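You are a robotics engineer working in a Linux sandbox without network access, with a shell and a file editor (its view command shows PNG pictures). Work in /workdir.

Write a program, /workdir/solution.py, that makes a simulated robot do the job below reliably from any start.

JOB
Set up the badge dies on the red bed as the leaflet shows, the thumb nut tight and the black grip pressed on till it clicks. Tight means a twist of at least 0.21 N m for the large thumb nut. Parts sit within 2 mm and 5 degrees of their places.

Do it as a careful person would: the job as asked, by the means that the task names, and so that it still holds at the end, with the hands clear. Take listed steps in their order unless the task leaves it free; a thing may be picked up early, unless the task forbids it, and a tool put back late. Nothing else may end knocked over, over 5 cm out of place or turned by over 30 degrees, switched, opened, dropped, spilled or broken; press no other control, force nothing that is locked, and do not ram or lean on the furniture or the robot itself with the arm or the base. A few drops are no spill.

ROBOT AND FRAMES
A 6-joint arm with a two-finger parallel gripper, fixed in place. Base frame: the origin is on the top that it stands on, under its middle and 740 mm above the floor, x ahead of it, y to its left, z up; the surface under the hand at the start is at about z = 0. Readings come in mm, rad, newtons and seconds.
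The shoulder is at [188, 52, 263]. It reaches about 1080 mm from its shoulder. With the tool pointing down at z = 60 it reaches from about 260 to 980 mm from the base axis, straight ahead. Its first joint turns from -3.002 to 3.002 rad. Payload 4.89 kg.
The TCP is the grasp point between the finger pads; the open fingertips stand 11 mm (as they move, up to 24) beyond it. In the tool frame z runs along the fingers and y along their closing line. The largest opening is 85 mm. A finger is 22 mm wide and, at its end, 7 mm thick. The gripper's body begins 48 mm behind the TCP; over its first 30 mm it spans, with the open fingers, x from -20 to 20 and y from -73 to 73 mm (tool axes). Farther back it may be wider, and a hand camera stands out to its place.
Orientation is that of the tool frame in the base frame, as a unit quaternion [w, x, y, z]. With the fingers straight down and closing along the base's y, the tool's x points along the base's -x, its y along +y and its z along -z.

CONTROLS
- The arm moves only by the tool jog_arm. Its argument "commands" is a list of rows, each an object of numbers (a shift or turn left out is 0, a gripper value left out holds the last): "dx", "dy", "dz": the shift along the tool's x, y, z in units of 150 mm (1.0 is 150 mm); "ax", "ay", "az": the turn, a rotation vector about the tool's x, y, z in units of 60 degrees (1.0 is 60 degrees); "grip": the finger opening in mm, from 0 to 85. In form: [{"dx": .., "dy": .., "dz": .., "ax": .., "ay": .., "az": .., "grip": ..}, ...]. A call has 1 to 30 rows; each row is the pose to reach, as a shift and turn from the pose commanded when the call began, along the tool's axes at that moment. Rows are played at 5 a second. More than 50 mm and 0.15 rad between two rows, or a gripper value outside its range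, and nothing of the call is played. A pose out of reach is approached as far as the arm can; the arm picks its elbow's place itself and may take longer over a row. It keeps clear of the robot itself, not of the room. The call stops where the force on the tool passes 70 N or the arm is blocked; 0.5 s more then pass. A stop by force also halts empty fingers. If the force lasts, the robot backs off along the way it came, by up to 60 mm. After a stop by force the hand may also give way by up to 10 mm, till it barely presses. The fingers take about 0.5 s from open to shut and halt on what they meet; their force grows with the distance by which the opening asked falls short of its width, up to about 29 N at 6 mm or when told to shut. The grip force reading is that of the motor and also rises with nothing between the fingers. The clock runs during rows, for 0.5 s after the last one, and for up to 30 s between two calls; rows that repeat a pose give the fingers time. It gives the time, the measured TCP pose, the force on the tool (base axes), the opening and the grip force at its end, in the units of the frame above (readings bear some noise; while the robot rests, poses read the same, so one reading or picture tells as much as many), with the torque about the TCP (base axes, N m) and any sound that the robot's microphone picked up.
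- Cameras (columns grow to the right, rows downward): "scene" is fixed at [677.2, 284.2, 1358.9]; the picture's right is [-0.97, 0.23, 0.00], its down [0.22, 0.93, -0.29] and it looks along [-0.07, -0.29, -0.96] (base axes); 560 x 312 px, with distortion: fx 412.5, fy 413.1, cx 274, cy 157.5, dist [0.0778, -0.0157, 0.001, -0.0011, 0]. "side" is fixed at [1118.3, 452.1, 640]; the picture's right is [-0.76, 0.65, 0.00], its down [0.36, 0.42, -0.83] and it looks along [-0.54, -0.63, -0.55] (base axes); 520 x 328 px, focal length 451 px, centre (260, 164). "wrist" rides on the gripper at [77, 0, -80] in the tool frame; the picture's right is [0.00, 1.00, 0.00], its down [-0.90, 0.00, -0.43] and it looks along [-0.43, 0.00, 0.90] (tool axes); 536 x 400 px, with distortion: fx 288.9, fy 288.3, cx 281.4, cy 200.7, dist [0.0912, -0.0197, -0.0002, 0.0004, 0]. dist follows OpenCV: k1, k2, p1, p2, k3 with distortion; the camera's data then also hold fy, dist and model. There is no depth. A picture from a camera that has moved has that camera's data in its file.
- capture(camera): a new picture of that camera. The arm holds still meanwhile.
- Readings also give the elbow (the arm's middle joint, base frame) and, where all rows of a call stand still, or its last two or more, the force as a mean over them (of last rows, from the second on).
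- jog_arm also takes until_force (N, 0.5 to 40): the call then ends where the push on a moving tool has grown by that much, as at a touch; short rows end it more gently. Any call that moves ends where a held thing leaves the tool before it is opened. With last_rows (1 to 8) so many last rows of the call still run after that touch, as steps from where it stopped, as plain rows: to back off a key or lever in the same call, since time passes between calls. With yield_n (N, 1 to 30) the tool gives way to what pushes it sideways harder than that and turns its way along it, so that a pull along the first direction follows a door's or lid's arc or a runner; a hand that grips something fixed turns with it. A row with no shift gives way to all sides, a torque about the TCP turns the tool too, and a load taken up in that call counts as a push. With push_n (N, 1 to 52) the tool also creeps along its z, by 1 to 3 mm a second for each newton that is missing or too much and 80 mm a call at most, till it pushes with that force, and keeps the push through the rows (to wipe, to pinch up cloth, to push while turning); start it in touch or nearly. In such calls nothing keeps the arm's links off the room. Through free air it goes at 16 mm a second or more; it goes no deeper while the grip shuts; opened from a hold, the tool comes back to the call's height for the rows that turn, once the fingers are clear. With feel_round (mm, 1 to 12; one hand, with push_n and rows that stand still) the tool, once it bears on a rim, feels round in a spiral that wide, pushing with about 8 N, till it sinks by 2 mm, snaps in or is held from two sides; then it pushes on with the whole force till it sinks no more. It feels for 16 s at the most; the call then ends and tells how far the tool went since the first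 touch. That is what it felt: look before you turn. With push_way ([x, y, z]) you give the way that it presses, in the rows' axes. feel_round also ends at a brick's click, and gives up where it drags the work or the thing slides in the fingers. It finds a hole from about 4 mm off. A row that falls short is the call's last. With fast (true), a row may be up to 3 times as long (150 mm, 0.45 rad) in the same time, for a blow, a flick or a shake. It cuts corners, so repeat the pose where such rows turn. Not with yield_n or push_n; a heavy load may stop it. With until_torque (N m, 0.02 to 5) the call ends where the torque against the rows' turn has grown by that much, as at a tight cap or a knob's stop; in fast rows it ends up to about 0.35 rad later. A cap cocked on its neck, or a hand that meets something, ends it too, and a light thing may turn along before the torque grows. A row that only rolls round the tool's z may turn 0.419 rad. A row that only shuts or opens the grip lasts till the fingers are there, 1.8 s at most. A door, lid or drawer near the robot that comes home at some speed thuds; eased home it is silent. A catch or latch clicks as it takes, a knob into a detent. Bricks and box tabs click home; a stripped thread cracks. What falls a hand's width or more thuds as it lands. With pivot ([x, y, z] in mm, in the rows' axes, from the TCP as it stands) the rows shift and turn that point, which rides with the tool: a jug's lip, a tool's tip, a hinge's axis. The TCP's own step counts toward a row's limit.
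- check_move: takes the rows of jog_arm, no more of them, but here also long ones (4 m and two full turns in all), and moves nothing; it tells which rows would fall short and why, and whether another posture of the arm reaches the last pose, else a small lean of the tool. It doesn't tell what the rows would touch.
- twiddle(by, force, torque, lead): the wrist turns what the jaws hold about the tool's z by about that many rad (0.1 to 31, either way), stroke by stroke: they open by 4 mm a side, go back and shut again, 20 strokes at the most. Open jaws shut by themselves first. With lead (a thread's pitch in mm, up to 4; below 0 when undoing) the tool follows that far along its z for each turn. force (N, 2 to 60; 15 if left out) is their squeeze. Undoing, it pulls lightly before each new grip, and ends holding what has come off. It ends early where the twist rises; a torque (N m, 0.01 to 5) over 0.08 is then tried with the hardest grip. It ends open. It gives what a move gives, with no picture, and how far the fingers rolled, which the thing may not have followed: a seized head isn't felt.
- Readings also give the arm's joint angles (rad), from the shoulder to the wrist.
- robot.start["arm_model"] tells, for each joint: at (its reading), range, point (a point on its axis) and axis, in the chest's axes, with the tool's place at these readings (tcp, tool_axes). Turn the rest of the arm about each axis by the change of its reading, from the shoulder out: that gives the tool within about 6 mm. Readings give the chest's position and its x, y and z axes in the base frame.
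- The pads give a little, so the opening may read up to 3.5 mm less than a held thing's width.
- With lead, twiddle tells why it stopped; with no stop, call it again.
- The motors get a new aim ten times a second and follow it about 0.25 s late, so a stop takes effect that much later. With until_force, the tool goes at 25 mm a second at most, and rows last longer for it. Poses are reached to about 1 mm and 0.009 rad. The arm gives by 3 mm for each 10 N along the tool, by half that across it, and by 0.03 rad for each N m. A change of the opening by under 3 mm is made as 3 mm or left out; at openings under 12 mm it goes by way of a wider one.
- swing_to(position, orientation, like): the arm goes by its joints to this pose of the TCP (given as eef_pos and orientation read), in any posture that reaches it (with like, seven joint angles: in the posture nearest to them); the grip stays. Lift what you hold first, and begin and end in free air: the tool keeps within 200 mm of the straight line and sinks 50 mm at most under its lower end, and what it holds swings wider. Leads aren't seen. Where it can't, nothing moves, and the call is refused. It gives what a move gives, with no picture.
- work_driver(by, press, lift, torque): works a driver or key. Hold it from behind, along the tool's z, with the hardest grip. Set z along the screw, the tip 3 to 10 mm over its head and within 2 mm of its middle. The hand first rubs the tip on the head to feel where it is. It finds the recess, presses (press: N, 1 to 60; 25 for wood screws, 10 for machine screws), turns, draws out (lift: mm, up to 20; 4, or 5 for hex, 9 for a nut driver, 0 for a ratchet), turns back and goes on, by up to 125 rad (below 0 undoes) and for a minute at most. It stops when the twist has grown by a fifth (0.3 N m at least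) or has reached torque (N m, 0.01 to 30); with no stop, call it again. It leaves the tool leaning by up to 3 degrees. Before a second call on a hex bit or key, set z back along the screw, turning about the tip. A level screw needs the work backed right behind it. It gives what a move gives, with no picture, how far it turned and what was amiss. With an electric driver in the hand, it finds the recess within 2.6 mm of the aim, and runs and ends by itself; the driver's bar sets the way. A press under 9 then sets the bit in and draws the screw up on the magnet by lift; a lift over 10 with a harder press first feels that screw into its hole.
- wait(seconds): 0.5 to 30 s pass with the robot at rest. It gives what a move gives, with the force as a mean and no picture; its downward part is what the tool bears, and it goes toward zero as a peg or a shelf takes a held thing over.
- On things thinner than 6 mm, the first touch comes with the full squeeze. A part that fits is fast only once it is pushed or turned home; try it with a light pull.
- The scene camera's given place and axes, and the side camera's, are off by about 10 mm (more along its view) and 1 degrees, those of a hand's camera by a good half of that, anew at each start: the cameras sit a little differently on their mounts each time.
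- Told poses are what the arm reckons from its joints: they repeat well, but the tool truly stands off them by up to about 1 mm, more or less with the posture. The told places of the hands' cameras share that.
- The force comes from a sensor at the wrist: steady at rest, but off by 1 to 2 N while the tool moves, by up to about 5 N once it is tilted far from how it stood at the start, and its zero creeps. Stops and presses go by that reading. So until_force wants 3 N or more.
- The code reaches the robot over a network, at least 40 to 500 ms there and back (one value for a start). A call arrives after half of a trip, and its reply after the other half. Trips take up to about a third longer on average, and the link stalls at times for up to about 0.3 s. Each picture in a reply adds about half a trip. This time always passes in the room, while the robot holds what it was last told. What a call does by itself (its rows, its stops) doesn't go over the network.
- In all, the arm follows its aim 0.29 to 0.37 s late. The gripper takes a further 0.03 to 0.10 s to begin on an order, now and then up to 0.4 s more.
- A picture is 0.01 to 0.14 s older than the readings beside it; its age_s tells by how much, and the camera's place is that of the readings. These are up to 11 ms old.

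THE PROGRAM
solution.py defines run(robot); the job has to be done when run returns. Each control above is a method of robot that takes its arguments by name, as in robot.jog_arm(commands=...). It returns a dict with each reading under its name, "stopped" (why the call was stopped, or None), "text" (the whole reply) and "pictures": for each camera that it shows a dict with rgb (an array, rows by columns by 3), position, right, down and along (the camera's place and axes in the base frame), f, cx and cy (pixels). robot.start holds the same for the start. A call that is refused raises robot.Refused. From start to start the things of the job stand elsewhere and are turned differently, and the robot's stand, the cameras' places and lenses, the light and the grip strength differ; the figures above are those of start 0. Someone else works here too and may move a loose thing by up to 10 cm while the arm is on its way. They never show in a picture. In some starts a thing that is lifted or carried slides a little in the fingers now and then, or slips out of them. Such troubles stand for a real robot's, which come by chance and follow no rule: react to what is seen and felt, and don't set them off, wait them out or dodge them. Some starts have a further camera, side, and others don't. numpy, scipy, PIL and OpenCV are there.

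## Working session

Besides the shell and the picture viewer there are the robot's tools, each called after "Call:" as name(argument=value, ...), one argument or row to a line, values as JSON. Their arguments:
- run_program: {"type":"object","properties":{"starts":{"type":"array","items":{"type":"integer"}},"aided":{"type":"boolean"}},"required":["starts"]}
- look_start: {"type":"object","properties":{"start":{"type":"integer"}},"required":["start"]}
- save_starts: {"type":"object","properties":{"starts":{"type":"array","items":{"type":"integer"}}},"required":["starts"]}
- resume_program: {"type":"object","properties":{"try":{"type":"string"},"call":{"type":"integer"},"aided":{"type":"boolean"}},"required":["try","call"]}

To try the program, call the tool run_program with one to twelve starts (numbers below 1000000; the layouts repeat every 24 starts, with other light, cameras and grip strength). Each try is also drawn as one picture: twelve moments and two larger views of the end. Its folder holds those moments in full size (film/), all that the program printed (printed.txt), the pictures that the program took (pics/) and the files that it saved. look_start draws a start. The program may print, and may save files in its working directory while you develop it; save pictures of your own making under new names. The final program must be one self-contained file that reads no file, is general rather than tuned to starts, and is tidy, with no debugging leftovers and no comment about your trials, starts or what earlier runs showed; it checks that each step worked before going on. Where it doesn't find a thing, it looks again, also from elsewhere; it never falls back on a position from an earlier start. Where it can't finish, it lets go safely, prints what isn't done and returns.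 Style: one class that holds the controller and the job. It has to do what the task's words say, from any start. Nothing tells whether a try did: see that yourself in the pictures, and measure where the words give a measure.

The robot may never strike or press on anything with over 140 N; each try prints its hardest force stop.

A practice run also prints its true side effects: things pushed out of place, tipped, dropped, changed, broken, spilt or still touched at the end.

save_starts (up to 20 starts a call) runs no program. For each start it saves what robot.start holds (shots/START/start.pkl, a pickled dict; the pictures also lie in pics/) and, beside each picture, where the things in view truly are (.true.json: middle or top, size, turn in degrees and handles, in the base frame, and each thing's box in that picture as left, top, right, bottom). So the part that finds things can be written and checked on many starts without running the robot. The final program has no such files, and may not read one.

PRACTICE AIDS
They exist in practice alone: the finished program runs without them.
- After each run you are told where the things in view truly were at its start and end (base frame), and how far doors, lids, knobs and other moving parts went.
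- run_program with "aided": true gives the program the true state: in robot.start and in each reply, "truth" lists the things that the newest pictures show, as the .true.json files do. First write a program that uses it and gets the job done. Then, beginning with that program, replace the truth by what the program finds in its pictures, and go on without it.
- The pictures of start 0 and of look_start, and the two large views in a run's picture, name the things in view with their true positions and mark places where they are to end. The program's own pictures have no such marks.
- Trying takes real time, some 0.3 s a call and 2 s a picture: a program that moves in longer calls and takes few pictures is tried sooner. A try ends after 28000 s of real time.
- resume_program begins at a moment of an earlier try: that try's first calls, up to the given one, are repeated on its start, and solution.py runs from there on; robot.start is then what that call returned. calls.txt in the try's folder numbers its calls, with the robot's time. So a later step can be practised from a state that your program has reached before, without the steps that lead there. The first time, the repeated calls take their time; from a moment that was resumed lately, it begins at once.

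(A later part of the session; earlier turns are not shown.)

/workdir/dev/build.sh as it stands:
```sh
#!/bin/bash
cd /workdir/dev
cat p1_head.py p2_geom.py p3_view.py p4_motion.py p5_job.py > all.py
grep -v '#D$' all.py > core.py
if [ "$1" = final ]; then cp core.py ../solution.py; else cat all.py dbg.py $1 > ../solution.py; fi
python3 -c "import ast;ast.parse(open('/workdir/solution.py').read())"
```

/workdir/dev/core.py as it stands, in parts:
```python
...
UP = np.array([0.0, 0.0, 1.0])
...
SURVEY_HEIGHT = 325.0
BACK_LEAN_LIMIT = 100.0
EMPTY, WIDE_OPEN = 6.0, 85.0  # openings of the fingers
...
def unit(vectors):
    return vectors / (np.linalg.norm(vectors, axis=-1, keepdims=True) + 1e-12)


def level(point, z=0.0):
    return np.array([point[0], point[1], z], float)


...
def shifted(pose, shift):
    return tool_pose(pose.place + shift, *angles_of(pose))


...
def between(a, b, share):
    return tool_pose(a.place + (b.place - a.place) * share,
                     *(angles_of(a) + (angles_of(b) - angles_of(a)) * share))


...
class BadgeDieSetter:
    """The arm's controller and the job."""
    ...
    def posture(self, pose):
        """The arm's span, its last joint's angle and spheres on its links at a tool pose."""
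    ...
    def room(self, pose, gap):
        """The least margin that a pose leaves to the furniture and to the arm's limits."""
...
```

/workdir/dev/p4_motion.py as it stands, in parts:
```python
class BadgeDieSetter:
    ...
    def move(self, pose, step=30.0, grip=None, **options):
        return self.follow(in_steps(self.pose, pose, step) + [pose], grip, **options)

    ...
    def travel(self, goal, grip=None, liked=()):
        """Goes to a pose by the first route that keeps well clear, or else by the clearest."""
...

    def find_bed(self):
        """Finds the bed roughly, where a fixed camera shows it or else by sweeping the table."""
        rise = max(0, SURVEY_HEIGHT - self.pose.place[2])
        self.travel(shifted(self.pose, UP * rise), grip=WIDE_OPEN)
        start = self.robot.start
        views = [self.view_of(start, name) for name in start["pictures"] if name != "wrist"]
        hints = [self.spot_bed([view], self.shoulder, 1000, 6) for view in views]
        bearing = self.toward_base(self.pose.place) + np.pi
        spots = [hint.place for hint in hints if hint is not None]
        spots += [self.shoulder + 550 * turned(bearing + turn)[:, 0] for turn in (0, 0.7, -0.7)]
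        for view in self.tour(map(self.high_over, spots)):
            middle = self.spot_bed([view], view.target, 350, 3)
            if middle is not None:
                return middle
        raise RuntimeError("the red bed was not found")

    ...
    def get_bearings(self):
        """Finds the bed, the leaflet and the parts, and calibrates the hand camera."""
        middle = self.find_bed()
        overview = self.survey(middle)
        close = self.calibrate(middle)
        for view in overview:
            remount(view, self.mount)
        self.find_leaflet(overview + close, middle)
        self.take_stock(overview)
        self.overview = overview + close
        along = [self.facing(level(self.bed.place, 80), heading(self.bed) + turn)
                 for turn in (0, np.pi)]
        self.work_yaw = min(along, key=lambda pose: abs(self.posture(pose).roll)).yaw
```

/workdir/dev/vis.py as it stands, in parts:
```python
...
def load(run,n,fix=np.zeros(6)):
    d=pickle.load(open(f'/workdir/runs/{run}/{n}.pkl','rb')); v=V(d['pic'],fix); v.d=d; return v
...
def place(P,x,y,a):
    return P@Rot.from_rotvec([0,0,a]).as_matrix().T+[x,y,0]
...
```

```bash
cd /workdir/dev; cat p5_job.py
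```

```text
    # Finding the loose parts

    def without_furniture(self, view):
        """A copy of a view in which the leaflet and the robot's stand are masked."""
        view = Record(**{**vars(view), "clear": view.clear.copy()})
        mask_solid(view, leaflet_points(self.leaflet))
        mask_solid(view, lattice(*STAND_SIZE) + STAND_MIDDLE)
        return view

    def in_work_area(self, grid):
        """Which points of a grid lie about the bed, within reach and clear of the leaflet."""
        paper = distance_to_leaflet(self.leaflet, grid.reshape(-1, 3)).reshape(grid.shape[:2])
        return ((abs(to_local(self.bed_middle(), grid)[..., :2]) < WORK_AREA).all(2) & (paper > 0)
                & (np.linalg.norm((grid - self.shoulder)[..., :2], axis=2) < REACH))

    def take_stock(self, views):
        """Notes where the views show loose parts that stand upright; returns those parts."""
        wanted = [part for part in PARTS if part.name not in {**self.fitted, **self.fallen}]
        bed, assembly = self.bed_block(), self.assembly()
        candidates = []
        for view in map(self.without_furniture, views):
            mask_solid(view, to_world(assembly.pose, lattice(*2 * assembly.half, assembly.top)))
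            grid = ground_in_view(view)
            allowed = (distance_across(bed, grid) > 0) & self.in_work_area(grid)
            for part in wanted:
                candidates += (plate_candidates(view, grid, allowed) if part is PLATE
                               else round_candidates(view, part, grid, allowed))
        seen = [(part, pose) for _, part, pose in without_overlaps(candidates, 0.4)
                if distance_across(bed, body_of(part, pose)).min() > -3]
        self.loose.update({part.name: pose for part, pose in seen})
        log('   stock', [p.name for p, _ in seen])  #D
        return [part for part, _ in seen]

    def sweep(self, first):
        """Yields pictures from high up: of a first spot, then of ever more of the table."""
        near = [self.high_over(first, turn, 300) for turn in (0, 2)]
        wide = [self.high_over(to_world(self.bed_middle(), [along, across, 0]), turn)
                for across, turn in ((0, 1), (170, -1), (-170, -1)) for along in (0, -330, 330)]
        return self.tour(near + wide)

    def search(self, part):
        """Looks for an upright part that isn't where it was; tells whether it was found."""
        last = self.loose.pop(part.name, self.bed)
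        if any(part in self.take_stock([view]) for view in self.sweep(last.place)):
            return True
        self.fallen[part.name] = last
        return False

    def views_around(self, part, place, turn):
        """Pictures of a place from three sides and, last, from above."""
        spot, height = level(place, 20), 290 if part is PLATE else 200
        home = self.toward_base(spot) + turn
        stations = [(spot, height, slant, self.all_yaws(home + side))
                    for side, slant in ((-2.1, 0.5), (0, 0.5), (2.1, 0.5), (1.0, 0.1))]
        return list(map(self.without_furniture, self.tour(stations)))

    def sightings(self, part):
        """Yields rough poses in which a fallen part may lie, each with pictures of that place."""
        last, others, tried = self.fallen[part.name].place, self.known_parts(part), []
        if part is FLAT_DIE and distance_across(self.assembly(), last) < 10:
            # On the plate, whose colour it has, only its edges give it away.
            views, propped = self.views_around(part, last, 0), frame(level(last, part.seat + 4))
            if views:
                _, pose = best_shift(views[-1], part, propped, level_shifts(30))
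                yield reoriented(part, pose, rotation([0, 0.25, 0])), views
        for view in map(self.without_furniture, self.sweep(last)):
            grid = grid_around(view.target, 270, 3)
            allowed = self.in_work_area(grid)
            for place in tried[1:]:
                allowed &= np.linalg.norm(grid - place, axis=2) > 30
            evidence = [evidence_of(view, part, others)]
            score, middle = spot_fallen([view], evidence, part, grid, allowed)
            log('   fallen spot', round(score, 2), middle.place.round(), truth(part))  #D
            if score < 0.2:
                continue
            tried.append(level(middle.place))
            views = [view] + self.views_around(part, middle.place, len(tried))
            evidence = [evidence_of(view, part, others) for view in views]
            grid = grid_around(tried[-1], 180, 3)
            allowed = np.linalg.norm(grid - tried[-1], axis=2) < 45
            score, middle = spot_fallen(views, evidence, part, grid, allowed)
            if score > 0.15:
                yield fit_fallen(views, evidence, part, middle), views

    def could_rest(self, part, pose):
        """Whether there is something under a pose for the part to lie on."""
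        body = body_of(part, pose)
        tops = [obstacle.top for obstacle in self.obstacles(part)
                if distance_across(obstacle, body).min() < 5]
        return -4 < body[:, 2].min() < max(tops, default=0) + 4

    def find_fallen(self, part):
        """The pose of a part that may lie any way round, on the table or on the bed."""
        for rough, views in self.sightings(part):
            log('   fallen fit', middle_of(part, rough).round(1), round(np.degrees(lean_of(rough))), truth(part))  #D
            pose, share = fit_any_way_round(views, part, rough)
            if share > 0.5 and self.could_rest(part, pose):
                self.take_stock(views)
                return pose
        raise RuntimeError(f"the {part.name} was not found")

    # Picking up and setting down

    def pose_cost(self, pose, gap, obstacles):
        """How little a pose low over the table is liked, for what the hand and arm come near."""
        clear = self.clearance(pose, gap, obstacles)
        room = min(self.room(raised(pose, rise), gap) for rise in (0, 70))
        repeats = sum(apart(pose.place, other.place) < 12
                      and abs(np.sin(pose.yaw - other.yaw)) < 0.3 for other in self.blocked)
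        return (max(0, 12 - clear) / 4 + 8 * max(0, 3 - clear)
                + max(0, 30 - room) / 10 + 2 * max(0, 10 - room)
                + 3 * max(0, abs(self.posture(pose).roll) - 2.4) + AWKWARD * repeats)

    def grasp_at(self, part, pose, yaw, tilt):
        """The tool pose that has an upright part between the ends of the pads."""
        tip = fingertip(part.width)
        pinch = level(pose.place, part.hang - tip + 5 * np.cos(tilt) + 11 * abs(np.sin(tilt)))
        return self.facing(pinch - (tip - 5) * tool_pose(UP, yaw, tilt).axes[:, 2], yaw, tilt)

    def plan_grasp(self, part, pose, liked, tilts=GRASP_TILTS):
        """The best grasp of an upright part, straight down if it can be: (cost, pose, opening)."""
        obstacles, options = self.obstacles(part), []
        yaws = (heading(pose) + np.array([0, np.pi]) if part is PLATE
                else liked + np.radians(np.arange(0, 360, 15)))
        for tilt in tilts:
            for yaw in yaws:
                grasp = self.grasp_at(part, pose, yaw, tilt)
                cost = 6 * (tilt != 0) + 10 * abs(tilt) + 0.4 * abs(wrapped(yaw - liked))
                options += [(cost + extra + self.pose_cost(grasp, part.width + spare, obstacles),
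                             grasp, part.width + spare) for spare, extra in ((15, 0), (8, 1))]
            if min(map(FIRST, options)) < 6:
                break
        return min(options, key=FIRST)

    def look_from_above(self, part, place, yaw, attempt):
        """A picture of a part from above, from another side and more aslant at each attempt."""
        height, slant = (215, 0.38) if part is PLATE else (165, 0.2 if part is GRIP else 0.05)
        return self.look_at(place, place[2] + height, max(slant, 0.3 * (attempt > 0)),
                            self.all_yaws(yaw + 0.7 * (-1) ** attempt * attempt))

    def hover_over(self, part):
        """Brings the open hand over a loose part: (its pose, the grasp), or None if it's fallen."""
        for attempt in range(5):
            if part.name not in self.loose and not self.search(part):
                return None
            rough = self.loose[part.name]
            _, grasp, _ = self.plan_grasp(part, rough, self.work_yaw)
            above = self.look_from_above(part, rough.place, grasp.yaw, attempt)
            if part not in self.take_stock([above]):
                if not self.search(part):
                    return None
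                continue
            pose = self.loose[part.name]
            if apart(pose.place, rough.place) > 30:
                continue
            cost, grasp, opening = self.plan_grasp(part, pose, grasp.yaw)
            log('   grasp', round(cost, 1), 'tilt', grasp.tilt, 'opening', opening)  #D
            if cost >= AWKWARD and self.make_room(part, pose):
                continue
            if cost >= UNSAFE:
                raise RuntimeError(f"the {part.name} cannot be reached safely")
            self.travel(raised(grasp, HOVER), grip=opening)
            close = self.look()
            if part is not PLATE:
                pose = frame(pose.place, turned(grasp.yaw))
            _, still_there = refind(close, part, pose, 3)
            pose, share = fit_part([above, close], part, pose, SLIDE_AND_RISE)
            log('   hover share', round(still_there, 2), round(share, 2), pose.place.round(1), truth(part))  #D
            if stands_on_its_head([above, close], part, pose, share):
                log('   INVERTED')  #D
                break
            if min(still_there, share) > 0.5:
                self.loose[part.name] = on_table(pose)
                yaw = grasp.yaw + wrapped(2 * (heading(pose) - grasp.yaw)) / 2
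                return pose, self.grasp_at(part, pose, yaw, grasp.tilt)
        self.fallen[part.name] = self.loose.pop(part.name, self.bed)
        return None

    def make_room(self, part, pose):
        """Gets a part clear of what crowds it; tells whether there was such a thing."""
        body = body_of(part, pose)
        by_the_bed = distance_across(self.bed_block(), body).min() < 20
        if part is PLATE and by_the_bed and lean_of(pose) < 0.7:
            self.draw_plate_clear(pose)
            return True
        gaps = [(distance_across(footprint(other, place), body).min(), other)
                for other, place in self.known_parts(part)
                if other.name in self.loose and other.name not in self.moved_aside]
        gap, other = min(gaps, key=FIRST, default=(np.inf, None))
        if gap > 25:
            return False
        log('   MAKE ROOM', other.name, round(gap))  #D
        self.moved_aside |= {part.name, other.name}
        if self.pick_up(other):
            self.set_down()
        return True

    def draw_plate_clear(self, pose):
        """Takes the plate by its middle peg and draws it away from the bed."""
        peg = to_world(pose, level(PEG_TIPS[1], PLATE_TOP + 2 + fingertip(10)))
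        axis = pose.axes[:, 2]
        grasps = [self.facing(peg, yaw, np.arctan2(axis @ turned(yaw)[:, 0], axis[2]))
                  for yaw in heading(pose) + np.array([0.5, -0.5]) * np.pi]
        grasp = max(grasps, key=lambda grasp: self.room(grasp, 26))
        along = np.clip(to_local(self.bed_middle(), pose.place)[0], -70, 70)
        away = unit(level(pose.place - to_world(self.bed_middle(), [along, 0, 0])))
        log('   DRAW CLEAR', round(grasp.tilt, 2), away.round(2))  #D
        self.travel(raised(grasp, HOVER), grip=26)
        if self.close_on(grasp, yielding=True):
            self.move(shifted(self.pose, 35 * away), step=5, until_force=20)
            log('   drawn', self.gap, self.reply['stopped'])  #D
            self.let_go(ASSEMBLY_TOP)

    def close_on(self, grasp, yielding=False):
        """Lowers the open hand from above a grasp and shuts it; False if it met something first."""
        self.move(level_with(grasp, self.pose))
        if self.move(grasp, step=8, until_force=12):
            log('   MET', (self.tool.place - grasp.place).round(1), self.reply['contact_force'])  #D
            self.blocked.append(grasp)
            self.move(raised(self.pose, HOVER))
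            return False
        self.settle(grasp)
        self.squeeze(yielding)
        return True

    def pick_up(self, part):
        """Takes an upright part and notes how it sits in the fingers; tells whether that worked."""
        found = self.hover_over(part)
        if found is None:
            return False
        (pose, grasp), opening = found, self.gap
        if not self.close_on(grasp):
            return False
        centred = pose.place - to_local(self.tool, pose.place)[1] * self.tool.axes[:, 1]
        pose, share = fit_part([self.look()], part, frame(centred, pose.axes), SLIDE)
        log('   gripped', self.gap, round(share, 2), to_local(self.tool, pose.place).round(2))  #D
        if abs(self.gap - part.width) < 2.5 and share > 0.4:
            self.held = Record(part=part, seat=relative(self.tool, on_table(pose)),
                               seen=relative(self.tool, pose))
            del self.loose[part.name]
            return True
        if self.gap > EMPTY:
            self.fallen[part.name] = self.loose.pop(part.name)
        self.set_grip(opening)
        self.move(raised(self.pose, HOVER))
        return False

    def pose_for(self, place, yaw):
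        """The tool pose that stands the held part on a place, as upright as the hand allows."""
        attitude = Rotation.from_matrix(turned(yaw) @ self.held.seat.axes.T @ FINGERS_DOWN)
        if self.held.part is PLATE:
            yaw, tilt, bank = attitude.as_euler("ZYX")
        else:
            yaw, bank, tilt = attitude.as_euler("ZXY")
        angles = yaw, np.clip(tilt, *TILT_LIMITS), np.clip(bank, *BANK_LIMITS)
        foot = absolute(tool_pose(np.zeros(3), *angles), self.held.seat)
        lowest = body_of(self.held.part, foot)[:, 2].min()
        return self.facing(place - level(foot.place, lowest), *angles)

    def let_go(self, height):
        """Opens the fingers and draws them back till they are clear of a height."""
        self.set_grip(min(self.gap + 14, WIDE_OPEN))
        self.held = None
        rise = height + self.depth_under(self.pose, self.gap) - self.pose.place[2]
        self.move(raised(self.pose, max(rise, 5)), step=15)

    def free_spots(self, part):
        """Yields clear places on the table, the handiest first."""
        grid = grid_around(self.bed_middle().place, 450, 15)
        bare = cv2.blur(seen_from_above(self.overview, "wood", grid)[0], (7, 7)).ravel()
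        spots = grid.reshape(-1, 3)
        line = np.linspace(-90, 90, 7) if part is PLATE else [0]
        shape = [spots + along * self.bed.axes[:, 0] for along in line]
        clear = np.min([distance_across(obstacle, points) for points in shape
                        for obstacle in self.obstacles(part)], axis=0) - part.radius
< truncated lines 277-288 >
...f set_down(self):
        """Stands the held part on a free spot, from which it can be taken straight down."""
        part, options = self.held.part, []
        obstacles = self.obstacles(part)
        for spot in self.free_spots(part):
            again, _, _ = self.plan_grasp(part, frame(spot, self.bed.axes), self.work_yaw, [0])
            for yaw in self.work_yaw + np.radians(np.arange(0, 360, 180 if part is PLATE else 30)):
                pose = self.pose_for(spot, yaw)
                cost = (again + self.pose_cost(pose, self.gap + 14, obstacles)
                        + 0.3 * abs(pose.yaw - self.pose.yaw))
                options.append((cost, pose, frame(spot, turned(yaw))))
            if min(map(FIRST, options)) < 2:
                break
        _, pose, stand = min(options, key=FIRST)
        self.travel(shifted(pose, UP * CARRY_HEIGHT))
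        self.move(shifted(pose, -UP * 12), step=4, until_force=6)
        log('   set down', round(_, 1), stand.place.round(), round(pose.tilt, 2), round(pose.bank, 2), round(self.tool.place[2] - pose.place[2], 1))  #D
        if self.held.seen is None:
            self.fallen[part.name] = stand
        else:
            self.loose[part.name] = stand
        self.let_go(CARRY_HEIGHT + 20)

    # Parts that have fallen

    def holds_on_round_part(self, part, pose):
        """Yields ways to take a leaning part across its lean, so that a tilt can right it."""
        lean = lean_of(pose)
        if 0.2 < lean < 2.85:
            azimuth = np.arctan2(pose.axes[1, 2], pose.axes[0, 2])
            sides = [(azimuth + turn + skew, lean if turn else -lean, skew)
                     for turn in (0, np.pi) for skew in (0, -0.2, 0.2, -0.4, 0.4)]
        else:
            sides = [(yaw, 0.0 if lean < 1 else 3.0, 0.0) for yaw in self.all_yaws(self.work_yaw)]
        for (yaw, needed, skew), tilt in itertools.product(sides, np.linspace(*TILT_LIMITS, 14)):
            lean_left = abs(tilt + needed - np.clip(tilt + needed, *TILT_LIMITS))
            avoidable = max(0, lean_left - 0.15) - max(0, abs(needed) - 1.65)
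            yield Record(pinch=tool_pose(middle_of(part, pose), yaw, tilt), width=2 * part.radius,
                         axes=turned(yaw) @ rotation([0, -needed, 0]),
                         cost=8 * abs(skew) + abs(tilt) + 20 * avoidable)

    def holds_on_plate(self, pose):
        """Yields ways to take a leaning plate: by its long edges, or high up by its faces."""
        for turn, quarters in itertools.product((0, np.pi), (0, 1, -1, 2)):
            axes = pose.axes @ turned(turn) @ rotation([quarters * np.pi / 2, 0, 0])
            yaw, tilt, square = Rotation.from_matrix(axes).as_euler("ZYX")
            width, up = (PLATE_TOP + 10, 11) if quarters % 2 else (PLATE_WIDTH, 0)
            banks = [bank for bank in np.linspace(*BANK_LIMITS, 9) if abs(bank - square) < 0.65]
            for bank, along in itertools.product(banks, (0, 12, -12, 22, -22)):
                place = middle_of(PLATE, pose) + axes @ [along, 0, up]
                yield Record(pinch=tool_pose(place, yaw, tilt, bank), width=width,
                             axes=rotation((bank - square) * axes[:, 0]) @ pose.axes,
                             cost=4 * quarters ** 2 + 10 * abs(bank - square) + abs(along) / 8)

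    def plan_rescue(self, part, pose):
        """The best grasp of a leaning part: (cost, pose, opening, the part's pose once held)."""
        obstacles, options = self.obstacles(part), []
        holds = self.holds_on_plate(pose) if part is PLATE else self.holds_on_round_part(part, pose)
        for hold, (depth, spare) in itertools.product(holds, RESCUE_BITES):
            pinch, opening = hold.pinch, hold.width + spare
            lowest = pinch.place[2] - abs(pinch.axes[2]) @ [11, opening / 2 + 7, depth]
            lift = max(0, 2 - lowest)
            place = to_world(pinch, UP * (depth - fingertip(hold.width))) + UP * lift
            grasp = self.facing(place, *angles_of(pinch))
            cost = (hold.cost + (9 - depth + lift) / 2 + (14 - spare) / 6
                    + self.pose_cost(grasp, opening, obstacles))
            options.append((cost, grasp, opening, reoriented(part, pose, hold.axes)))
        return min(options, key=FIRST)

    def rescue(self, part):
        """Finds a fallen part, and turns it toward upright on a free spot if it doesn't stand."""
        self.set_grip(WIDE_OPEN)
        pose = self.find_fallen(part)
        self.fallen[part.name] = frame(level(middle_of(part, pose)), turned(heading(pose)))
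        log('   found', middle_of(part, pose).round(1), round(np.degrees(lean_of(pose))), truth(part))  #D
        if lean_of(pose) < (0.05 if part is PLATE else 0.2) and abs(pose.place[2]) < 4:
            self.loose[part.name] = self.fallen.pop(part.name)
            return
        cost, grasp, opening, held = self.plan_rescue(part, pose)
        log('   rescue', round(cost, 1), round(grasp.tilt, 2), round(grasp.bank, 2), opening, grasp.place.round())  #D
        if cost >= AWKWARD and self.make_room(part, pose):
            return
        if cost >= UNSAFE:
            raise RuntimeError(f"the {part.name} fell where the fingers cannot take it")
        top = max(body_of(part, pose)[:, 2].max(), CARRY_HEIGHT) + 8
        rise = top + self.depth_under(grasp, opening) - grasp.place[2]
        self.travel(raised(grasp, rise), grip=opening)
        if not self.close_on(grasp, yielding=True):
            return
        log('   rescue grip', self.gap, (self.tool.place - grasp.place).round(1))  #D
        self.held = Record(part=part, seat=relative(grasp, held), seen=None)
        if self.gap < EMPTY or self.move(shifted(self.pose, UP * 25), step=5, until_force=20):
            log('   empty or stuck', self.gap, self.reply['contact_force'])  #D
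            self.let_go(top)
        else:
            self.set_down()

    # Fitting

    def target(self, part):
        """Where a part's foot is to sit."""
        if part in (PLATE, COLLAR, NUT):
            place = to_world(self.bed, [part.station - NUT.station, 0, 0])
        else:
            place = to_world(self.fitted[PLATE.name], [part.station, 0, 0])
        axes = self.bed.axes if part is PLATE else turned(self.work_yaw)
        return frame(level(place, part.seat), axes)

    def carry_near(self, part):
        """Carries the held part low over the table to beside its station."""
        target = self.target(part)
        home = self.pose_for(level(target.place, CARRY_HEIGHT), heading(target))
        start, end = to_local(self.bed, [self.pose.place, home.place])
        side = np.copysign(part.radius + 60, start[1])
        corner = to_world(self.bed, [np.clip(start[0], -160, 185), side, 0])
        self.travel(tool_pose(to_world(self.bed, [end[0], side, end[2]]), home.yaw, home.tilt),
                    liked=[corner] if abs(start[1]) < abs(side) else [])

    def check_hold(self):
        """Whether the held part still sits in the fingers as it did when it was taken."""
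        before = absolute(self.tool, self.held.seen)
        pose, share = refind(self.look(), self.held.part, before, 14)
        log('   hold', self.gap, round(apart(pose.place, before.place), 1), round(share, 2), truth(self.held.part), true_offset(self.held.part, absolute(self.tool, self.held.seat)))  #D
        return share > 0.35 and apart(pose.place, before.place) < 2

    def above_seat(self, part):
        """How far the held part's foot is over its seat."""
        return to_world(self.tool, self.held.seat.place)[2] - part.seat

    def lower(self, part):
        """Lowers the held part onto its place; tells whether it got there."""
        self.carry_near(part)
        if not self.check_hold():
            return False
        target = self.target(part)
        home = self.pose_for(target.place, heading(target))
        over = shifted(home, UP * (part.entry + 7 - part.seat))
        self.move(level_with(between(self.pose, over, 0.25), over), step=16)
        self.move(over, step=16)
        self.settle(over)
        self.clicked = False
        self.move(shifted(home, -UP * 5), step=4, until_force=8)
        log('   touch', round(self.above_seat(part), 1), self.reply['contact_force'], (self.tool.place - home.place).round(1))  #D
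        if part is NUT:
            return abs(self.above_seat(part) - (part.entry - part.seat)) < 4
        if self.above_seat(part) > 2.5:
            self.push(10, feel_round=4)
        return abs(self.above_seat(part)) <= 2.5

    def twiddle(self, direction, torque):
        """Turns the nut down the stud (1) or up it (-1); returns why that stopped, if it did."""
        self.note(self.robot.twiddle(by=31 * direction, force=15, torque=torque,
                                     lead=NUT_PITCH * direction))
        self.adopt_measured_pose()
        log('   twiddle', self.reply['stopped'], self.gap, self.tool.place)  #D
        return self.reply["stopped"]

    def tighten(self):
        """Runs the nut down the stud; tells whether the twist rose to the torque."""
        for _ in range(4):
            stop = self.twiddle(1, NUT_TORQUE)
            if stop:
                return "twist" in stop
        return False

    def take_off_nut(self, grasp):
        """Undoes a nut that hasn't gone down right, and puts it aside."""
        self.travel(raised(grasp, HOVER), grip=NUT.width + 15)
        if self.close_on(grasp):
            for _ in range(3):
                self.twiddle(-1, 2 * NUT_TORQUE)
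                if self.gap < NUT.width + 2.5:
                    foot = frame(self.tool.place - UP * NUT.hang)
                    self.held = Record(part=NUT, seat=relative(self.tool, foot), seen=None)
                    self.set_down()
                    return
        raise RuntimeError("the thumb nut is stuck on the stud, but not tight")

    def press_home(self):
        """Presses the grip till it clicks: as it is held, then harder with the shut fingers."""
        for force in (20, 32):
            if not self.clicked:
                self.push(force)
        self.let_go(ASSEMBLY_TOP + 8)
        if not self.clicked:
            self.set_grip(0)
            top = self.target(GRIP).place + UP * (GRIP.height + fingertip(0))
            self.settle(level_with(tool_pose(top, self.pose.yaw), self.pose))
            self.move(tool_pose(top - 4 * UP, self.pose.yaw), step=3, until_force=8)
            for force in (42, 52):
                if not self.clicked:
                    self.push(force)
            self.move(shifted(self.pose, UP * 15))
        return self.clicked

    def inspect(self, part):
        """Measures a part on the bed, from several places if need be; its pose if it is home."""
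        target, freedom = self.target(part), SLIDE_AND_RISE if part is GRIP else ANY_WAY
        close = self.facing(level(target.place, ASSEMBLY_TOP + 26), self.work_yaw)
        self.travel(close, grip=WIDE_OPEN)
        views = [self.look()]
        for attempt in range(3):
            views.append(self.look_from_above(part, target.place, self.work_yaw, attempt))
            pose, share = fit_part(views, part, target, freedom)
            log('   inspect', part.name, round(share, 2), to_local(target, pose.place).round(2), np.degrees(lean_of(pose)).round(1), truth(part))  #D
            if (share > 0.42 and apart(pose.place, target.place) < 2
                    and abs(pose.place[2] - part.seat) < 2.5 and lean_of(pose) < 0.07):
                return frame(level(pose.place, part.seat), turned(heading(pose)))
        return None

    def put_in_place(self, part):
        """Fits the held part; tells whether it is home and fast."""
        if abs(self.pose.tilt) > 0.05 or not self.lower(part):
            self.set_down()
            return False
        fast = True
        if part is NUT:
            fast = self.tighten()
        elif part is GRIP:
            fast = self.press_home()
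        grasp = self.pose
        if self.held:
            self.let_go(ASSEMBLY_TOP + 15)
        pose = self.inspect(part)
        if fast and pose is not None:
            self.fitted[part.name] = pose
            return True
        if part is NUT and (fast or pose is not None):
            self.take_off_nut(grasp)
        elif part is GRIP and fast:
            raise RuntimeError("the black grip has clicked, but isn't seen in its place")
        else:
            self.fallen[part.name] = self.target(part)
        return False

    # The job

    def recover(self):
        """Gets the hand clear after a move was cut short, and notes a part that has slipped out."""
        if self.held:
            self.set_grip(0)
        if self.held and self.gap < EMPTY:
            self.fallen[self.held.part.name] = frame(level(self.tool.place))
            self.held = None
        self.move(shifted(self.pose, UP * 30))
        if self.held:
            self.set_down()

    def fit(self, part):
        """Does one step of the leaflet, starting it over where it went wrong."""
        log(part.name)  #D
        troubled, self.moved_aside, self.blocked = False, set(), []
        for _ in range(ATTEMPTS):
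            try:
                if troubled:
                    troubled = False
                    self.recover()
                if part.name in self.fallen:
                    self.rescue(part)
                elif self.pick_up(part) and self.put_in_place(part):
                    return
            except InterruptedError:
                log('   INTERRUPTED', __import__('sys').exc_info()[1])  #D
                troubled = True
        raise RuntimeError(f"the {part.name} could not be fitted")

    def give_up(self, reason):
        """Tells what is left undone, stands a held part down and takes the hand clear."""
        left = [part.name for part in PARTS if part.name not in self.fitted]
        print(f"Stopped: {reason}. Not done: {', '.join(left) or 'drawing the hand back'}.")
        with suppress(InterruptedError, self.robot.Refused):
            self.recover()
        with suppress(InterruptedError, self.robot.Refused):
            if self.held:
                height = self.held_body(self.pose)[:, 2].min()
                self.move(shifted(self.pose, -UP * height), step=4, until_force=6)
        with suppress(InterruptedError, self.robot.Refused):
            self.let_go(ASSEMBLY_TOP + 15)

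    def run(self):
        try:
            self.get_bearings()
            for part in PARTS:
                self.fit(part)
                if part is NUT:
                    # Tightening can turn the plate within the play of its holes.
                    self.fitted[PLATE.name] = self.inspect(PLATE) or self.fitted[PLATE.name]
            self.travel(shifted(self.pose, UP * 40))
            log('DONE')  #D
        except (RuntimeError, InterruptedError, self.robot.Refused) as reason:
            log('FAILED', reason)  #D
            self.give_up(reason)


def run(robot):
    BadgeDieSetter(robot).run()
```

```bash
cd /workdir/dev; cat ../runs/042_start2028/calls.txt; cat ../runs/042_start2028/printed.txt; cat > t31.py <<'E'
import pickle, numpy as np, glob, os
import core as C
np.set_printoptions(precision=2,suppress=True,linewidth=170)
class Rb: pass
for p in sorted(glob.glob('../shots/*/start.pkl'), key=lambda s:int(s.split('/')[2])):
    n=int(p.split('/')[2])
    r=Rb(); r.start=pickle.load(open(p,'rb'))
    j=C.BadgeDieSetter(r)
    a=j.posture(j.pose)
    goal=C.shifted(j.pose,C.UP*max(0,C.SURVEY_HEIGHT-j.pose.place[2]))
    b=j.posture(goal)
    r0,r1=j.room(j.pose,85),j.room(goal,85)
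    if min(r0,r1)<30 or n%24==12 or a.lean>60:
        print(n,n%24,j.pose.place,'sh',j.shoulder,'span %.0f %.0f roll %.2f lean %.0f %.0f room %.0f %.0f'%(a.span,b.span,a.roll,a.lean,b.lean,r0,r1), np.array(r.start['elbow']))
E
python3 t31.py
```

```text
1 1.2 s jog_arm
2 2.2 s jog_arm
3 3.4 s jog_arm
Stopped: there is no clear way for the arm. Not done: plate, nylon collar, thumb nut, flat die, cupped die, blue ring, green ring, black grip.
6 6 [ -24.4 -566.3  353.8] sh [ 59.9   0.  263. ] span 565 565 roll -1.95 lean -74 -74 room -24 -24 [ 39.2 -71.  682. ]
10 10 [ 359.  -269.9  343.7] sh [ 60.   -0.7 263.1] span 426 426 roll -1.07 lean 103 103 room -103 -103 [ 17.1  93.  674.9]
12 12 [ 419.  -328.1  303.2] sh [ 59.9   0.  262.9] span 463 477 roll -1.02 lean -2 5 room 117 120 [ 67.1   1.1 688.1]
22 22 [ 329.2 -325.4  335.5] sh [ 60.1   0.1 263.1] span 435 435 roll -1.20 lean 77 77 room 105 105 [ 39.   74.8 681.2]
30 6 [  77.7 -427.1  291.1] sh [ 60.    0.3 263.1] span 408 431 roll -1.85 lean 55 68 room -1 0 [ 82.1  52.  684. ]
54 6 [-296.3 -717.2  443.1] sh [ 59.9  -0.2 263.1] span 808 808 roll -2.20 lean -328 -328 room 10 10 [-126.9 -269.   534.1]
78 6 [ 426.1 -176.1  266.7] sh [ 60.    0.  263.1] span 375 415 roll -0.78 lean 68 93 room 136 136 [ 17.1  53.1 683. ]
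100 4 [ 391.  -268.8  323.9] sh [ 60.   -0.1 263.1] span 430 430 roll -1.00 lean 70 70 room 125 125 [ 28.  62. 682.]
102 6 [ 120.7 -614.4  354.1] sh [ 59.8   0.1 263.1] span 603 603 roll -1.69 lean -118 -118 room 28 28 [  53.1 -118.   670.9]
104 8 [ 356.9 -249.1  344.3] sh [ 59.9   0.  262.9] span 417 417 roll -1.05 lean 119 119 room -119 -119 [  7.  106.9 671. ]
106 10 [467.  -90.5 338.5] sh [ 60.1   0.  262.9] span 433 433 roll -0.55 lean 85 85 room 126 126 [ -8.  50. 680.]
108 12 [ 540.7 -133.1  322.8] sh [ 59.3  -0.1 263. ] span 486 488 roll -0.54 lean -9 -8 room 119 118 [ 71.   1. 688.]
109 13 [ 387.7 -217.4  321.8] sh [ 59.9   0.  262.9] span 404 407 roll -0.93 lean 106 107 room -106 -107 [  3.   89.  675.1]
116 20 [ 405.  -183.5  341.7] sh [ 60.1   0.  262.9] span 417 417 roll -0.84 lean 115 115 room -115 -115 [-12.  90. 672.]
119 23 [439.1 170.9 330. ] sh [ 59.3  -0.2 262.8] span 426 426 roll 0.10 lean 83 83 room 73 73 [-24.   -1.  679.9]
126 6 [ 102.9 -475.6  282.1] sh [ 59.9   0.  262.9] span 443 470 roll -1.77 lean -2 15 room 15 17 [ 65.9  -3.1 687.9]
131 11 [ 399.9 -184.9  349.8] sh [ 60.1  -0.1 262.9] span 421 421 roll -0.85 lean 121 121 room -121 -121 [-15.3  96.1 669.8]
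132 12 [572.5  22.4 269.4] sh [ 59.4  -0.1 262.9] span 467 499 roll -0.22 lean -45 -23 room 139 128 [105.   -3.  686.1]
133 13 [484.3 -35.3 334.6] sh [ 59.8   1.8 263.2] span 437 437 roll -0.41 lean 73 73 room 115 115 [ -5.1  37.1 682.1]
136 16 [ 369.2 -252.8  274. ] sh [ 59.9   0.  263. ] span 375 411 roll -1.03 lean 79 100 room 122 -100 [ 25.  72. 681.]
139 19 [458.6 -50.2 267.7] sh [ 60.1   0.1 262.9] span 372 412 roll -0.47 lean 74 98 room 118 123 [ -3.  39. 682.]
150 6 [ 286.1 -351.   340.3] sh [ 60.1  -0.2 263.1] span 435 435 roll -1.33 lean 85 85 room 91 91 [ 45.9  84.  680. ]
198 6 [ -35.8 -540.   253.6] sh [ 59.8  -0.1 263. ] span 490 528 roll -1.99 lean -85 -58 room -32 -24 [ 30.9 -81.1 679. ]
318 6 [-239.6 -738.   442.6] sh [ 60.   -0.1 263.1] span 804 804 roll -2.13 lean -319 -319 room 4 4 [-102.  -274.9  543. ]
342 6 [ 415.3 -177.6  286.6] sh [ 60.1   0.  262.9] span 381 409 roll -0.81 lean 89 103 room 135 -103 [  3.9  69.1 679. ]
390 6 [  34.1 -478.9  356.6] sh [ 59.8   0.  262.8] span 493 493 roll -1.91 lean 21 21 room -11 -11 [ 74.   17.9 688.1]
414 6 [  36.6 -559.3  268.7] sh [ 60.1   0.2 263. ] span 508 538 roll -1.85 lean -89 -69 room -4 -3 [ 42.1 -88.  678.9]
438 6 [-108.4 -768.2  353.9] sh [ 60.    0.1 263.1] span 753 753 roll -1.96 lean -283 -283 room -10 -10 [ -40.  -265.1  580. ]
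462 6 [ 121.5 -467.7  342.6] sh [ 60.1  -0.1 263. ] span 477 477 roll -1.73 lean 26 26 room 25 25 [ 71.1  25.2 686.9]
558 6 [-142.  -762.9  292.5] sh [ 60.1   0.1 263.2] span 730 743 roll -2.00 lean -288 -286 room -13 -14 [ -53.9 -264.9  576. ]
2028 12 [ 433.1 -139.8  255. ] sh [ 59.9   0.1 263.1] span 361 410 roll -0.70 lean 70 101 room 133 -101 [ 11.  50. 682.]
2052 12 [ 469.3 -241.9  268. ] sh [ 60.   -0.1 263.1] span 434 469 roll -0.82 lean -7 16 room 117 121 [ 70.2  -0.  688. ]
2076 12 [624.6 -81.6 361.8] sh [ 59.3  -0.2 262.9] span 569 569 roll -0.38 lean -71 -71 room 145 145 [128.1 -19.8 682. ]
2100 12 [583.2 -31.3 296.4] sh [ 59.2  -0.1 262.9] span 492 508 roll -0.32 lean -44 -34 room 135 130 [103.2  -7.  686. ]
2124 12 [ 469.  -300.5  256.9] sh [ 59.2   0.1 262.9] span 456 494 roll -0.90 lean -45 -17 room 110 114 [ 93.2 -30.9 686. ]
2148 12 [ 353.5 -391.3  310.4] sh [ 60.    0.  262.9] span 470 479 roll -1.20 lean -2 3 room 104 104 [ 67.1  -0.1 688.1]
2172 12 [515.1 167.3 340.6] sh [ 59.3   0.  263.2] span 486 486 roll 0.07 lean 11 11 room 111 111 [ 48.4   6.1 687.9]
2196 12 [ 383.6 -371.9  285.8] sh [ 60.   -0.1 262.8] span 459 482 roll -1.13 lean -16 -1 room 111 114 [ 72.9 -12.  687.9]
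```

```bash
cd /workdir; cat dev/p2_geom.py
```

```text
def turned(angle):
    """The rotation by an angle about the vertical."""
    c, s = np.cos(angle), np.sin(angle)
    return np.array([[c, -s, 0.0], [s, c, 0.0], [0.0, 0.0, 1.0]])


def rotation(vector):
    return Rotation.from_rotvec(vector).as_matrix()


def rotation_vector(matrix):
    return Rotation.from_matrix(matrix).as_rotvec()


def wrapped(angle):
    return (angle + np.pi) % (2 * np.pi) - np.pi


def unit(vectors):
    return vectors / (np.linalg.norm(vectors, axis=-1, keepdims=True) + 1e-12)


def level(point, z=0.0):
    return np.array([point[0], point[1], z], float)


def apart(a, b):
    """The horizontal distance between two points."""
    return float(np.hypot(a[0] - b[0], a[1] - b[1]))


def frame(place, axes=None):
    return Record(place=np.array(place, float), axes=np.eye(3) if axes is None else axes)


def to_world(pose, points):
    return np.asarray(points, float) @ pose.axes.T + pose.place


def to_local(pose, points):
    return (np.asarray(points, float) - pose.place) @ pose.axes


def relative(base, pose):
    return frame(to_local(base, pose.place), base.axes.T @ pose.axes)


def absolute(base, pose):
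    return frame(to_world(base, pose.place), base.axes @ pose.axes)


def heading(pose):
    return float(np.arctan2(pose.axes[1, 0], pose.axes[0, 0]))


def tool_pose(place, yaw, tilt=0.0, bank=0.0):
    """Fingers down, the camera's side toward yaw; then banked sideways and tilted off that side."""
    axes = turned(yaw) @ rotation([bank, 0.0, 0.0]) @ rotation([0.0, tilt, 0.0]) @ FINGERS_DOWN
    return Record(place=np.array(place, float), axes=axes, yaw=yaw, tilt=tilt, bank=bank)


def angles_of(pose):
    return np.array([pose.yaw, pose.tilt, pose.bank])


def shifted(pose, shift):
    return tool_pose(pose.place + shift, *angles_of(pose))


def raised(pose, rise):
    """A tool pose drawn back by a height: straight up, or along the fingers' faces if it banks."""
    way = tool_pose(UP, pose.yaw, bank=pose.bank).axes[:, 2] if abs(pose.bank) > 0.1 else UP
    return shifted(pose, way / way[2] * rise)


def level_with(pose, other):
    """A tool pose, raised or lowered to the height of another."""
    return raised(pose, other.place[2] - pose.place[2])


def between(a, b, share):
    return tool_pose(a.place + (b.place - a.place) * share,
                     *(angles_of(a) + (angles_of(b) - angles_of(a)) * share))


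def rows_to_turn(a, b):
    """How many rows the hand needs to turn from one tool pose to another."""
    turn = np.linalg.norm(angles_of(b) - angles_of(a))
    return turn * (1 + max(abs(a.bank), abs(b.bank)) / 2) / TURN_PER_ROW


def in_steps(a, b, step):
    """Evenly spaced tool poses after a, up to and with b."""
    count = int(np.ceil(max(np.linalg.norm(b.place - a.place) / step, rows_to_turn(a, b), 1)))
    return [between(a, b, (i + 1) / count) for i in range(count)]


def fingertip(gap):
    """How far the fingertips stand beyond the TCP at this opening."""
    return float(np.interp(gap, [0, 22, 30, 46, 60, 85], [24.4, 24.1, 23.7, 21.7, 19.2, 11.0]))


def hand_spheres(gap):
    """Spheres (x, y, z, radius; tool frame) that cover the fingers, the gripper and its camera."""
    tip, half = fingertip(gap), gap / 2
    side = [(x, half + 3.5, tip - 3.5, 4.5) for x in (-7, 0, 7)]
    side += [(x, half + 5, tip - 11, 6.5) for x in (-5, 5)]
    side += [(x, half + 6, tip - 20, 8) for x in (-5, 5)]
    side += [(0, half + 13, tip - 42, 15), (0, min(half + 14, 50), -55, 25)]
    middle = [(0, 0, z, 45) for z in (-95, -140, -190)] + [(77, 0, -90, 35)]
    return np.array(side + [(x, -y, z, r) for x, y, z, r in side] + middle, float)


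def block(pose, length, width, top, radius=0.0):
    """An upright obstacle: a rectangle, grown by a radius."""
    return Record(pose=pose, half=np.array([length, width]) / 2, top=top, radius=radius)


def distance_across(obstacle, points):
    outside = np.maximum(np.abs(to_local(obstacle.pose, points)[..., :2]) - obstacle.half, 0)
    return np.linalg.norm(outside, axis=-1) - obstacle.radius


def distance_to_block(obstacle, points):
    across = np.maximum(distance_across(obstacle, points), 0)
    return np.hypot(across, np.maximum(points[..., 2] - obstacle.top, 0))


def distance_to_leaflet(leaflet, points):
    """The leaflet's frame lies in the middle of its foot, with y toward its back."""
    local = to_local(leaflet, points)
    section, face = local[:, 1:], np.array([LEAFLET_LEAN, LEAFLET_HEIGHT])
    nearest = np.clip(section @ face / (face @ face), 0, 1)[:, None] * face
    gap = np.linalg.norm(section - nearest, axis=1)
    behind = section[:, 0] * LEAFLET_HEIGHT > section[:, 1] * LEAFLET_LEAN
    gap[behind & (section[:, 1] < LEAFLET_HEIGHT)] = 0
    return np.hypot(gap, np.maximum(np.abs(local[:, 0]) - LEAFLET_WIDTH / 2, 0))


def distance_to_walls(leaflet, points):
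    """Walls may stand at the robot's end of the table, and at a slant right behind the leaflet."""
    x, y, _ = to_local(leaflet, points).T
    lengthwise = np.round(leaflet.axes[:, 0])
    return np.minimum(points @ lengthwise * np.sign(leaflet.place @ lengthwise),
                      LEAFLET_DEPTH - 0.3 * np.maximum(abs(x) - LEAFLET_WIDTH / 2, 0) - y)


def circle(radius, z, count=24):
    angles = np.linspace(0, 2 * np.pi, count, endpoint=False)
    return np.column_stack([radius * np.cos(angles), radius * np.sin(angles), np.full(count, z)])


def pieces_of(part):
    """A part's convex pieces, each as points in the part's frame."""
    if part is PLATE:
        return [lattice(PLATE_LENGTH, PLATE_WIDTH, PLATE_TOP, (9, 2, 2))]
    return [np.vstack([circle(*ring) for ring in piece]) for piece in part.body]


def body_of(part, pose):
    return to_world(pose, np.vstack(pieces_of(part) + (PEG_TIPS if part is PLATE else [])))


def middle_of(part, pose):
    return to_world(pose, UP * (PLATE_TOP if part is PLATE else part.height) / 2)


def reoriented(part, pose, axes):
    """A part's pose with other axes, but with its middle in the same place."""
    return frame(middle_of(part, pose) - middle_of(part, frame(np.zeros(3), axes)), axes)


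def turned_over(part, pose, axis=(1, 0, 0)):
    """A part's pose after half a turn about one of its own axes."""
    return reoriented(part, pose, pose.axes @ rotation(np.pi * np.array(axis)))


def on_table(pose):
    return frame(level(pose.place), pose.axes)


def lean_of(pose):
    """The angle between a frame's z and the vertical."""
    return float(np.arccos(np.clip(pose.axes[2, 2], -1, 1)))


def footprint(part, pose):
    if part is PLATE:
        return block(pose, PLATE_LENGTH, PLATE_WIDTH, pose.place[2] + part.height)
    return block(pose, 0, 0, pose.place[2] + part.height, part.radius)


def lattice(length, width, height, counts=(15, 15, 15)):
    """Points that fill a box, which stands on the origin."""
    x, y, z = np.meshgrid(*[np.linspace(-0.5, 0.5, count) for count in counts])
    return np.column_stack([x.ravel() * length, y.ravel() * width, (z.ravel() + 0.5) * height])


def leaflet_points(leaflet):
    """Points that fill the leaflet and its stand."""
    x, y, z = (lattice(LEAFLET_WIDTH, 1, 1) + [0, 0.5, 0]).T
    return to_world(leaflet, np.column_stack([x, y * (1 - z) * LEAFLET_DEPTH + z * LEAFLET_LEAN,
                                              z * LEAFLET_HEIGHT]))
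```

```bash
cd /workdir; python3 -c "
import pickle
s=pickle.load(open('shots/2028/start.pkl','rb'))
import pprint
pprint.pprint({k:v for k,v in s.items() if k not in('pictures','text')},width=160)
"; grep -l "BACK_LEAN" dev/*.py dev/bak/* 2>/dev/null; grep -n "lean" dev/good_033.py | head -20
```

```text
{'arm_model': {'at': [-0.7004, -0.16563, 0.0, 2.22879, 2.0628, 1.57115, -0.69935],
               'axis': [[0.0, 0.0, 1.0],
                        [0.6445, 0.7646, 0.0],
                        [0.0, 0.0, 0.0],
                        [0.6445, 0.7646, 0.0],
                        [-0.6445, -0.7646, 0.0],
                        [-0.7646, 0.6445, 0.0005],
                        [-0.0006, 0.0, -1.0]],
               'point': [[60.0, 0.0, 0.0],
                         [148.9, 105.5, 0.0],
                         [148.9, 105.5, 0.0],
                         [11.0, 50.5, 419.2],
                         [275.1, -172.1, 233.9],
                         [356.9, -75.0, 233.9],
                         [433.3, -139.5, 133.9]],
               'range': [[-2.96706, 2.96706],
                         [-1.65806, 1.95477],
                         [0.0, 0.0],
                         [0.03491, 2.86234],
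                         [-1.15192, 4.76475],
                         [-2.96706, 2.96706],
                         [-3.05433, 3.05433]],
               'slides': [False, False, False, False, False, False, False],
               'tcp': [433.2, -139.5, -8.2],
               'tool_axes': [[-1.0, 0.0011, 0.0006], [0.0011, 1.0, 0.0], [-0.0006, 0.0, -1.0]]},
 'chest axes': [[1.0, -0.0004, 0.0], [0.0004, 1.0, 0.0], [0.0, 0.0, 1.0]],
 'chest position': [-0.1, 0.1, 263.1],
 'contact_force': [0.0, 0.0, 0.0],
 'eef_pos': [433.1, -139.8, 255.0],
 'elbow': [11.0, 50.0, 682.0],
 'finger_gap': 85.3,
 'ft_torque': [0.0, 0.0, 0.0],
 'grasp_force': 0.0,
 'joint angles': [-0.7, -0.166, 0.0, 2.229, 2.063, 1.571, -0.7],
 'orientation': [0.0, 0.001, 1.0, 0.0],
 'stopped': None,
 'time': 0.0}
dev/all.py
dev/core.py
dev/good_021.py
dev/good_033.py
dev/good_042.py
dev/p1_head.py
dev/p4_motion.py
dev/bak/p1_head.py
dev/bak/p4_motion.py
39:# The leaflet: its width, how far back its top edge leans, its height and the depth of its stand.
277:def lean_of(pose):
727:    """The pose, at any lean, whose silhouettes cover a part's colour best."""
766:        starts = [turned(azimuth) @ rotation([0, lean, 0])
767:                  for lean in np.radians(np.arange(0, 91 if part.reversible else 181, 30))
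768:                  for azimuth in np.linspace(0, 2 * np.pi, int(2 + 11.5 * np.sin(lean)))[:-1]]
912:        return Record(span=span * np.sign(knuckle @ ahead), roll=roll, lean=-elbow @ ahead,
930:                    300 * (ROLL_LIMIT - abs(arm.roll)), BACK_LEAN_LIMIT - arm.lean)
1499:        """Yaws to take a leaning part with, as (yaw, the tilt that would right it, a cost)."""
1500:        lean = lean_of(pose)
1503:        if 0.2 < lean < 2.85:
1505:            return [(azimuth + turn + skew, lean if turn else -lean, 8 * abs(skew))
1507:        return [(yaw, 0.0 if lean < 1 else 3.0, 0.0) for yaw in self.all_yaws(self.work_yaw)]
1510:        """The best grasp of a leaning part, across its lean: (cost, pose, opening, part's pose)."""
1521:                lean_left = abs(tilt + needed - np.clip(tilt + needed, *TILT_LIMITS))
1522:                avoidable = max(0, lean_left - 0.15) - max(0, abs(needed) - 1.65)
1533:        if lean_of(pose) < (0.05 if part is PLATE else 0.2) and abs(pose.place[2]) < 4:
1536:        if part is PLATE and lean_of(pose) > 1.2:
1659:                    and abs(pose.place[2] - part.seat) < 2.5 and lean_of(pose) < 0.07):
```

```bash
cd /workdir/dev; cat ed.py; python3 - <<'E'
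s=open('p4_motion.py').read()
old='''    def find_bed(self):
        """Finds the bed roughly, where a fixed camera shows it or else by sweeping the table."""
        rise = max(0, SURVEY_HEIGHT - self.pose.place[2])
        self.travel(shifted(self.pose, UP * rise), grip=WIDE_OPEN)
        start = self.robot.start
'''
new='''    def rise_to_look(self):
        """Opens the hand and takes it up, and outward if the elbow would lean too far back."""
        top = shifted(self.pose, UP * max(0, SURVEY_HEIGHT - self.pose.place[2]))
        excess = max(0, self.posture(top).lean + 20 - BACK_LEAN_LIMIT)
        with suppress(InterruptedError):
            self.move(between(self.pose, top, 0.5), grip=WIDE_OPEN)
            self.move(shifted(top, excess * unit(level(top.place - self.shoulder))))

    def find_bed(self):
        """Finds the bed roughly, where a fixed camera shows it or else by sweeping the table."""
        start = self.robot.start
'''
assert old in s
s=s.replace(old,new)
old='''        middle = self.find_bed()
'''
new='''        self.rise_to_look()
        middle = self.find_bed()
'''
assert old in s
s=s.replace(old,new)
open('p4_motion.py','w').write(s)
E
./build.sh final; python3 lint.py; cat ../shots/2028/pics/000_scene.true.json | head -c 1500; cat lib.py | head -40
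```

```text
def sub(f,a,b):
    s=open(f).read(); assert s.count(a)==1,(f,a,s.count(a)); open(f,'w').write(s.replace(a,b))
def cut(f,a,b,new):
    s=open(f).read(); assert s.count(a)==1,(f,a,s.count(a)); i=s.index(a); j=s.index(b,i); open(f,'w').write(s[:i]+new+s[j:])
unused ['__init__']
kw unused set()
{"time_s": 0.0, "things": [{"name": "die plate", "centre": [792.0, -206.0, 12.0], "size": [212.0, 46.0, 24.0], "yaw": 4.0, "tilt": 0, "foot_top_z": [0.0, 24.0], "box": [174, 123, 239, 156]}, {"name": "nylon collar", "centre": [538.0, -9.0, 6.0], "size": [22.0, 22.0, 11.0], "yaw": 124.0, "tilt": 0, "foot_top_z": [0.0, 11.0], "box": [292, 169, 300, 176]}, {"name": "flat die", "centre": [306.0, -248.0, 13.0], "size": [46.0, 46.0, 26.0], "yaw": -122.0, "tilt": 0, "foot_top_z": [0.0, 26.0], "box": [334, 85, 345, 99]}, {"name": "blue die ring", "centre": [733.0, -13.0, 8.0], "size": [48.0, 48.0, 16.0], "yaw": 166.0, "tilt": 0, "foot_top_z": [0.0, 16.0], "box": [231, 180, 246, 195]}, {"name": "cupped die", "centre": [926.0, -5.0, 13.0], "size": [46.0, 46.0, 26.0], "yaw": -53.0, "tilt": 0, "foot_top_z": [0.0, 26.0], "box": [173, 200, 188, 215]}, {"name": "green die ring", "centre": [394.0, -90.0, 8.0], "size": [48.0, 48.0, 16.0], "yaw": 130.0, "tilt": 0, "foot_top_z": [0.0, 16.0], "box": [322, 131, 337, 146]}, {"name": "large thumb nut", "centre": [477.0, 9.0, 8.0], "size": [30.0, 30.0, 15.0], "yaw": -23.0, "tilt": 0, "foot_top_z": [0.0, 15.0], "box": [311, 167, 320, 177]}, {"name": "plate grip", "centre": [312.0, -57.0, 13.0], "size": [22.0, 22.0, 26.0], "yaw": -47.0, "tilt": 0, "foot_top_z": [0.0, 26.0], "box": [352, 137, 359, 145]}, {"name": "leaflet", "centre": [560.0, -410.0, 133.0], "size": [420.0, 193.0, 265.0], "yaw": -173.0, "tilt": 0, "foot_top_z": [0.0, 265.0], "box":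 [180import pickle,glob,sys,subprocess
import numpy as np, cv2
RUNS=['011_start13']+[f'012_start{n}' for n in (25,29,30,31,33,41,43)]
def loadrun(r):
    return [pickle.load(open(f,'rb')) for f in sorted(glob.glob(f'/workdir/runs/{r}/v*.pkl'))]
def rgb(d): return d['reply']['pictures'][d['camera']]['rgb']
def montage(ims,cols,name,scale=1):
    h=max(i.shape[0] for i in ims); w=max(i.shape[1] for i in ims)
    rows=-(-len(ims)//cols); M=np.zeros((rows*h,cols*w,3),np.uint8)
    for k,i in enumerate(ims):
        if i.ndim==2: i=np.dstack([i]*3)
        M[k//cols*h:k//cols*h+i.shape[0],k%cols*w:k%cols*w+i.shape[1]]=np.clip(i,0,255)
    if scale!=1: M=cv2.resize(M,None,fx=scale,fy=scale,interpolation=cv2.INTER_CUBIC if scale>1 else cv2.INTER_AREA)
    cv2.imwrite(name,M[:,:,::-1])
def views(r, C):
    D=loadrun(r); mount=D[-1]['mount']; out=[]
    for d in D:
        if d['camera']=='wrist':
            v=C.make_view(d['reply']['pictures']['wrist'],mount); v.tool=d['tool']; C.mask_hand(v,d['tool'],d['gap'])
        else: v=C.make_view(d['reply']['pictures'][d['camera']])
        v.d=d; v.truth={t['name']:t for t in d['reply'].get('truth') or []}; out.append(v)
    return out
TN={'plate':'die plate','nylon collar':'nylon collar','thumb nut':'large thumb nut','flat die':'flat die','cupped die':'cupped die','blue ring':'blue die ring','green ring':'green die ring','black grip':'plate grip'}
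```

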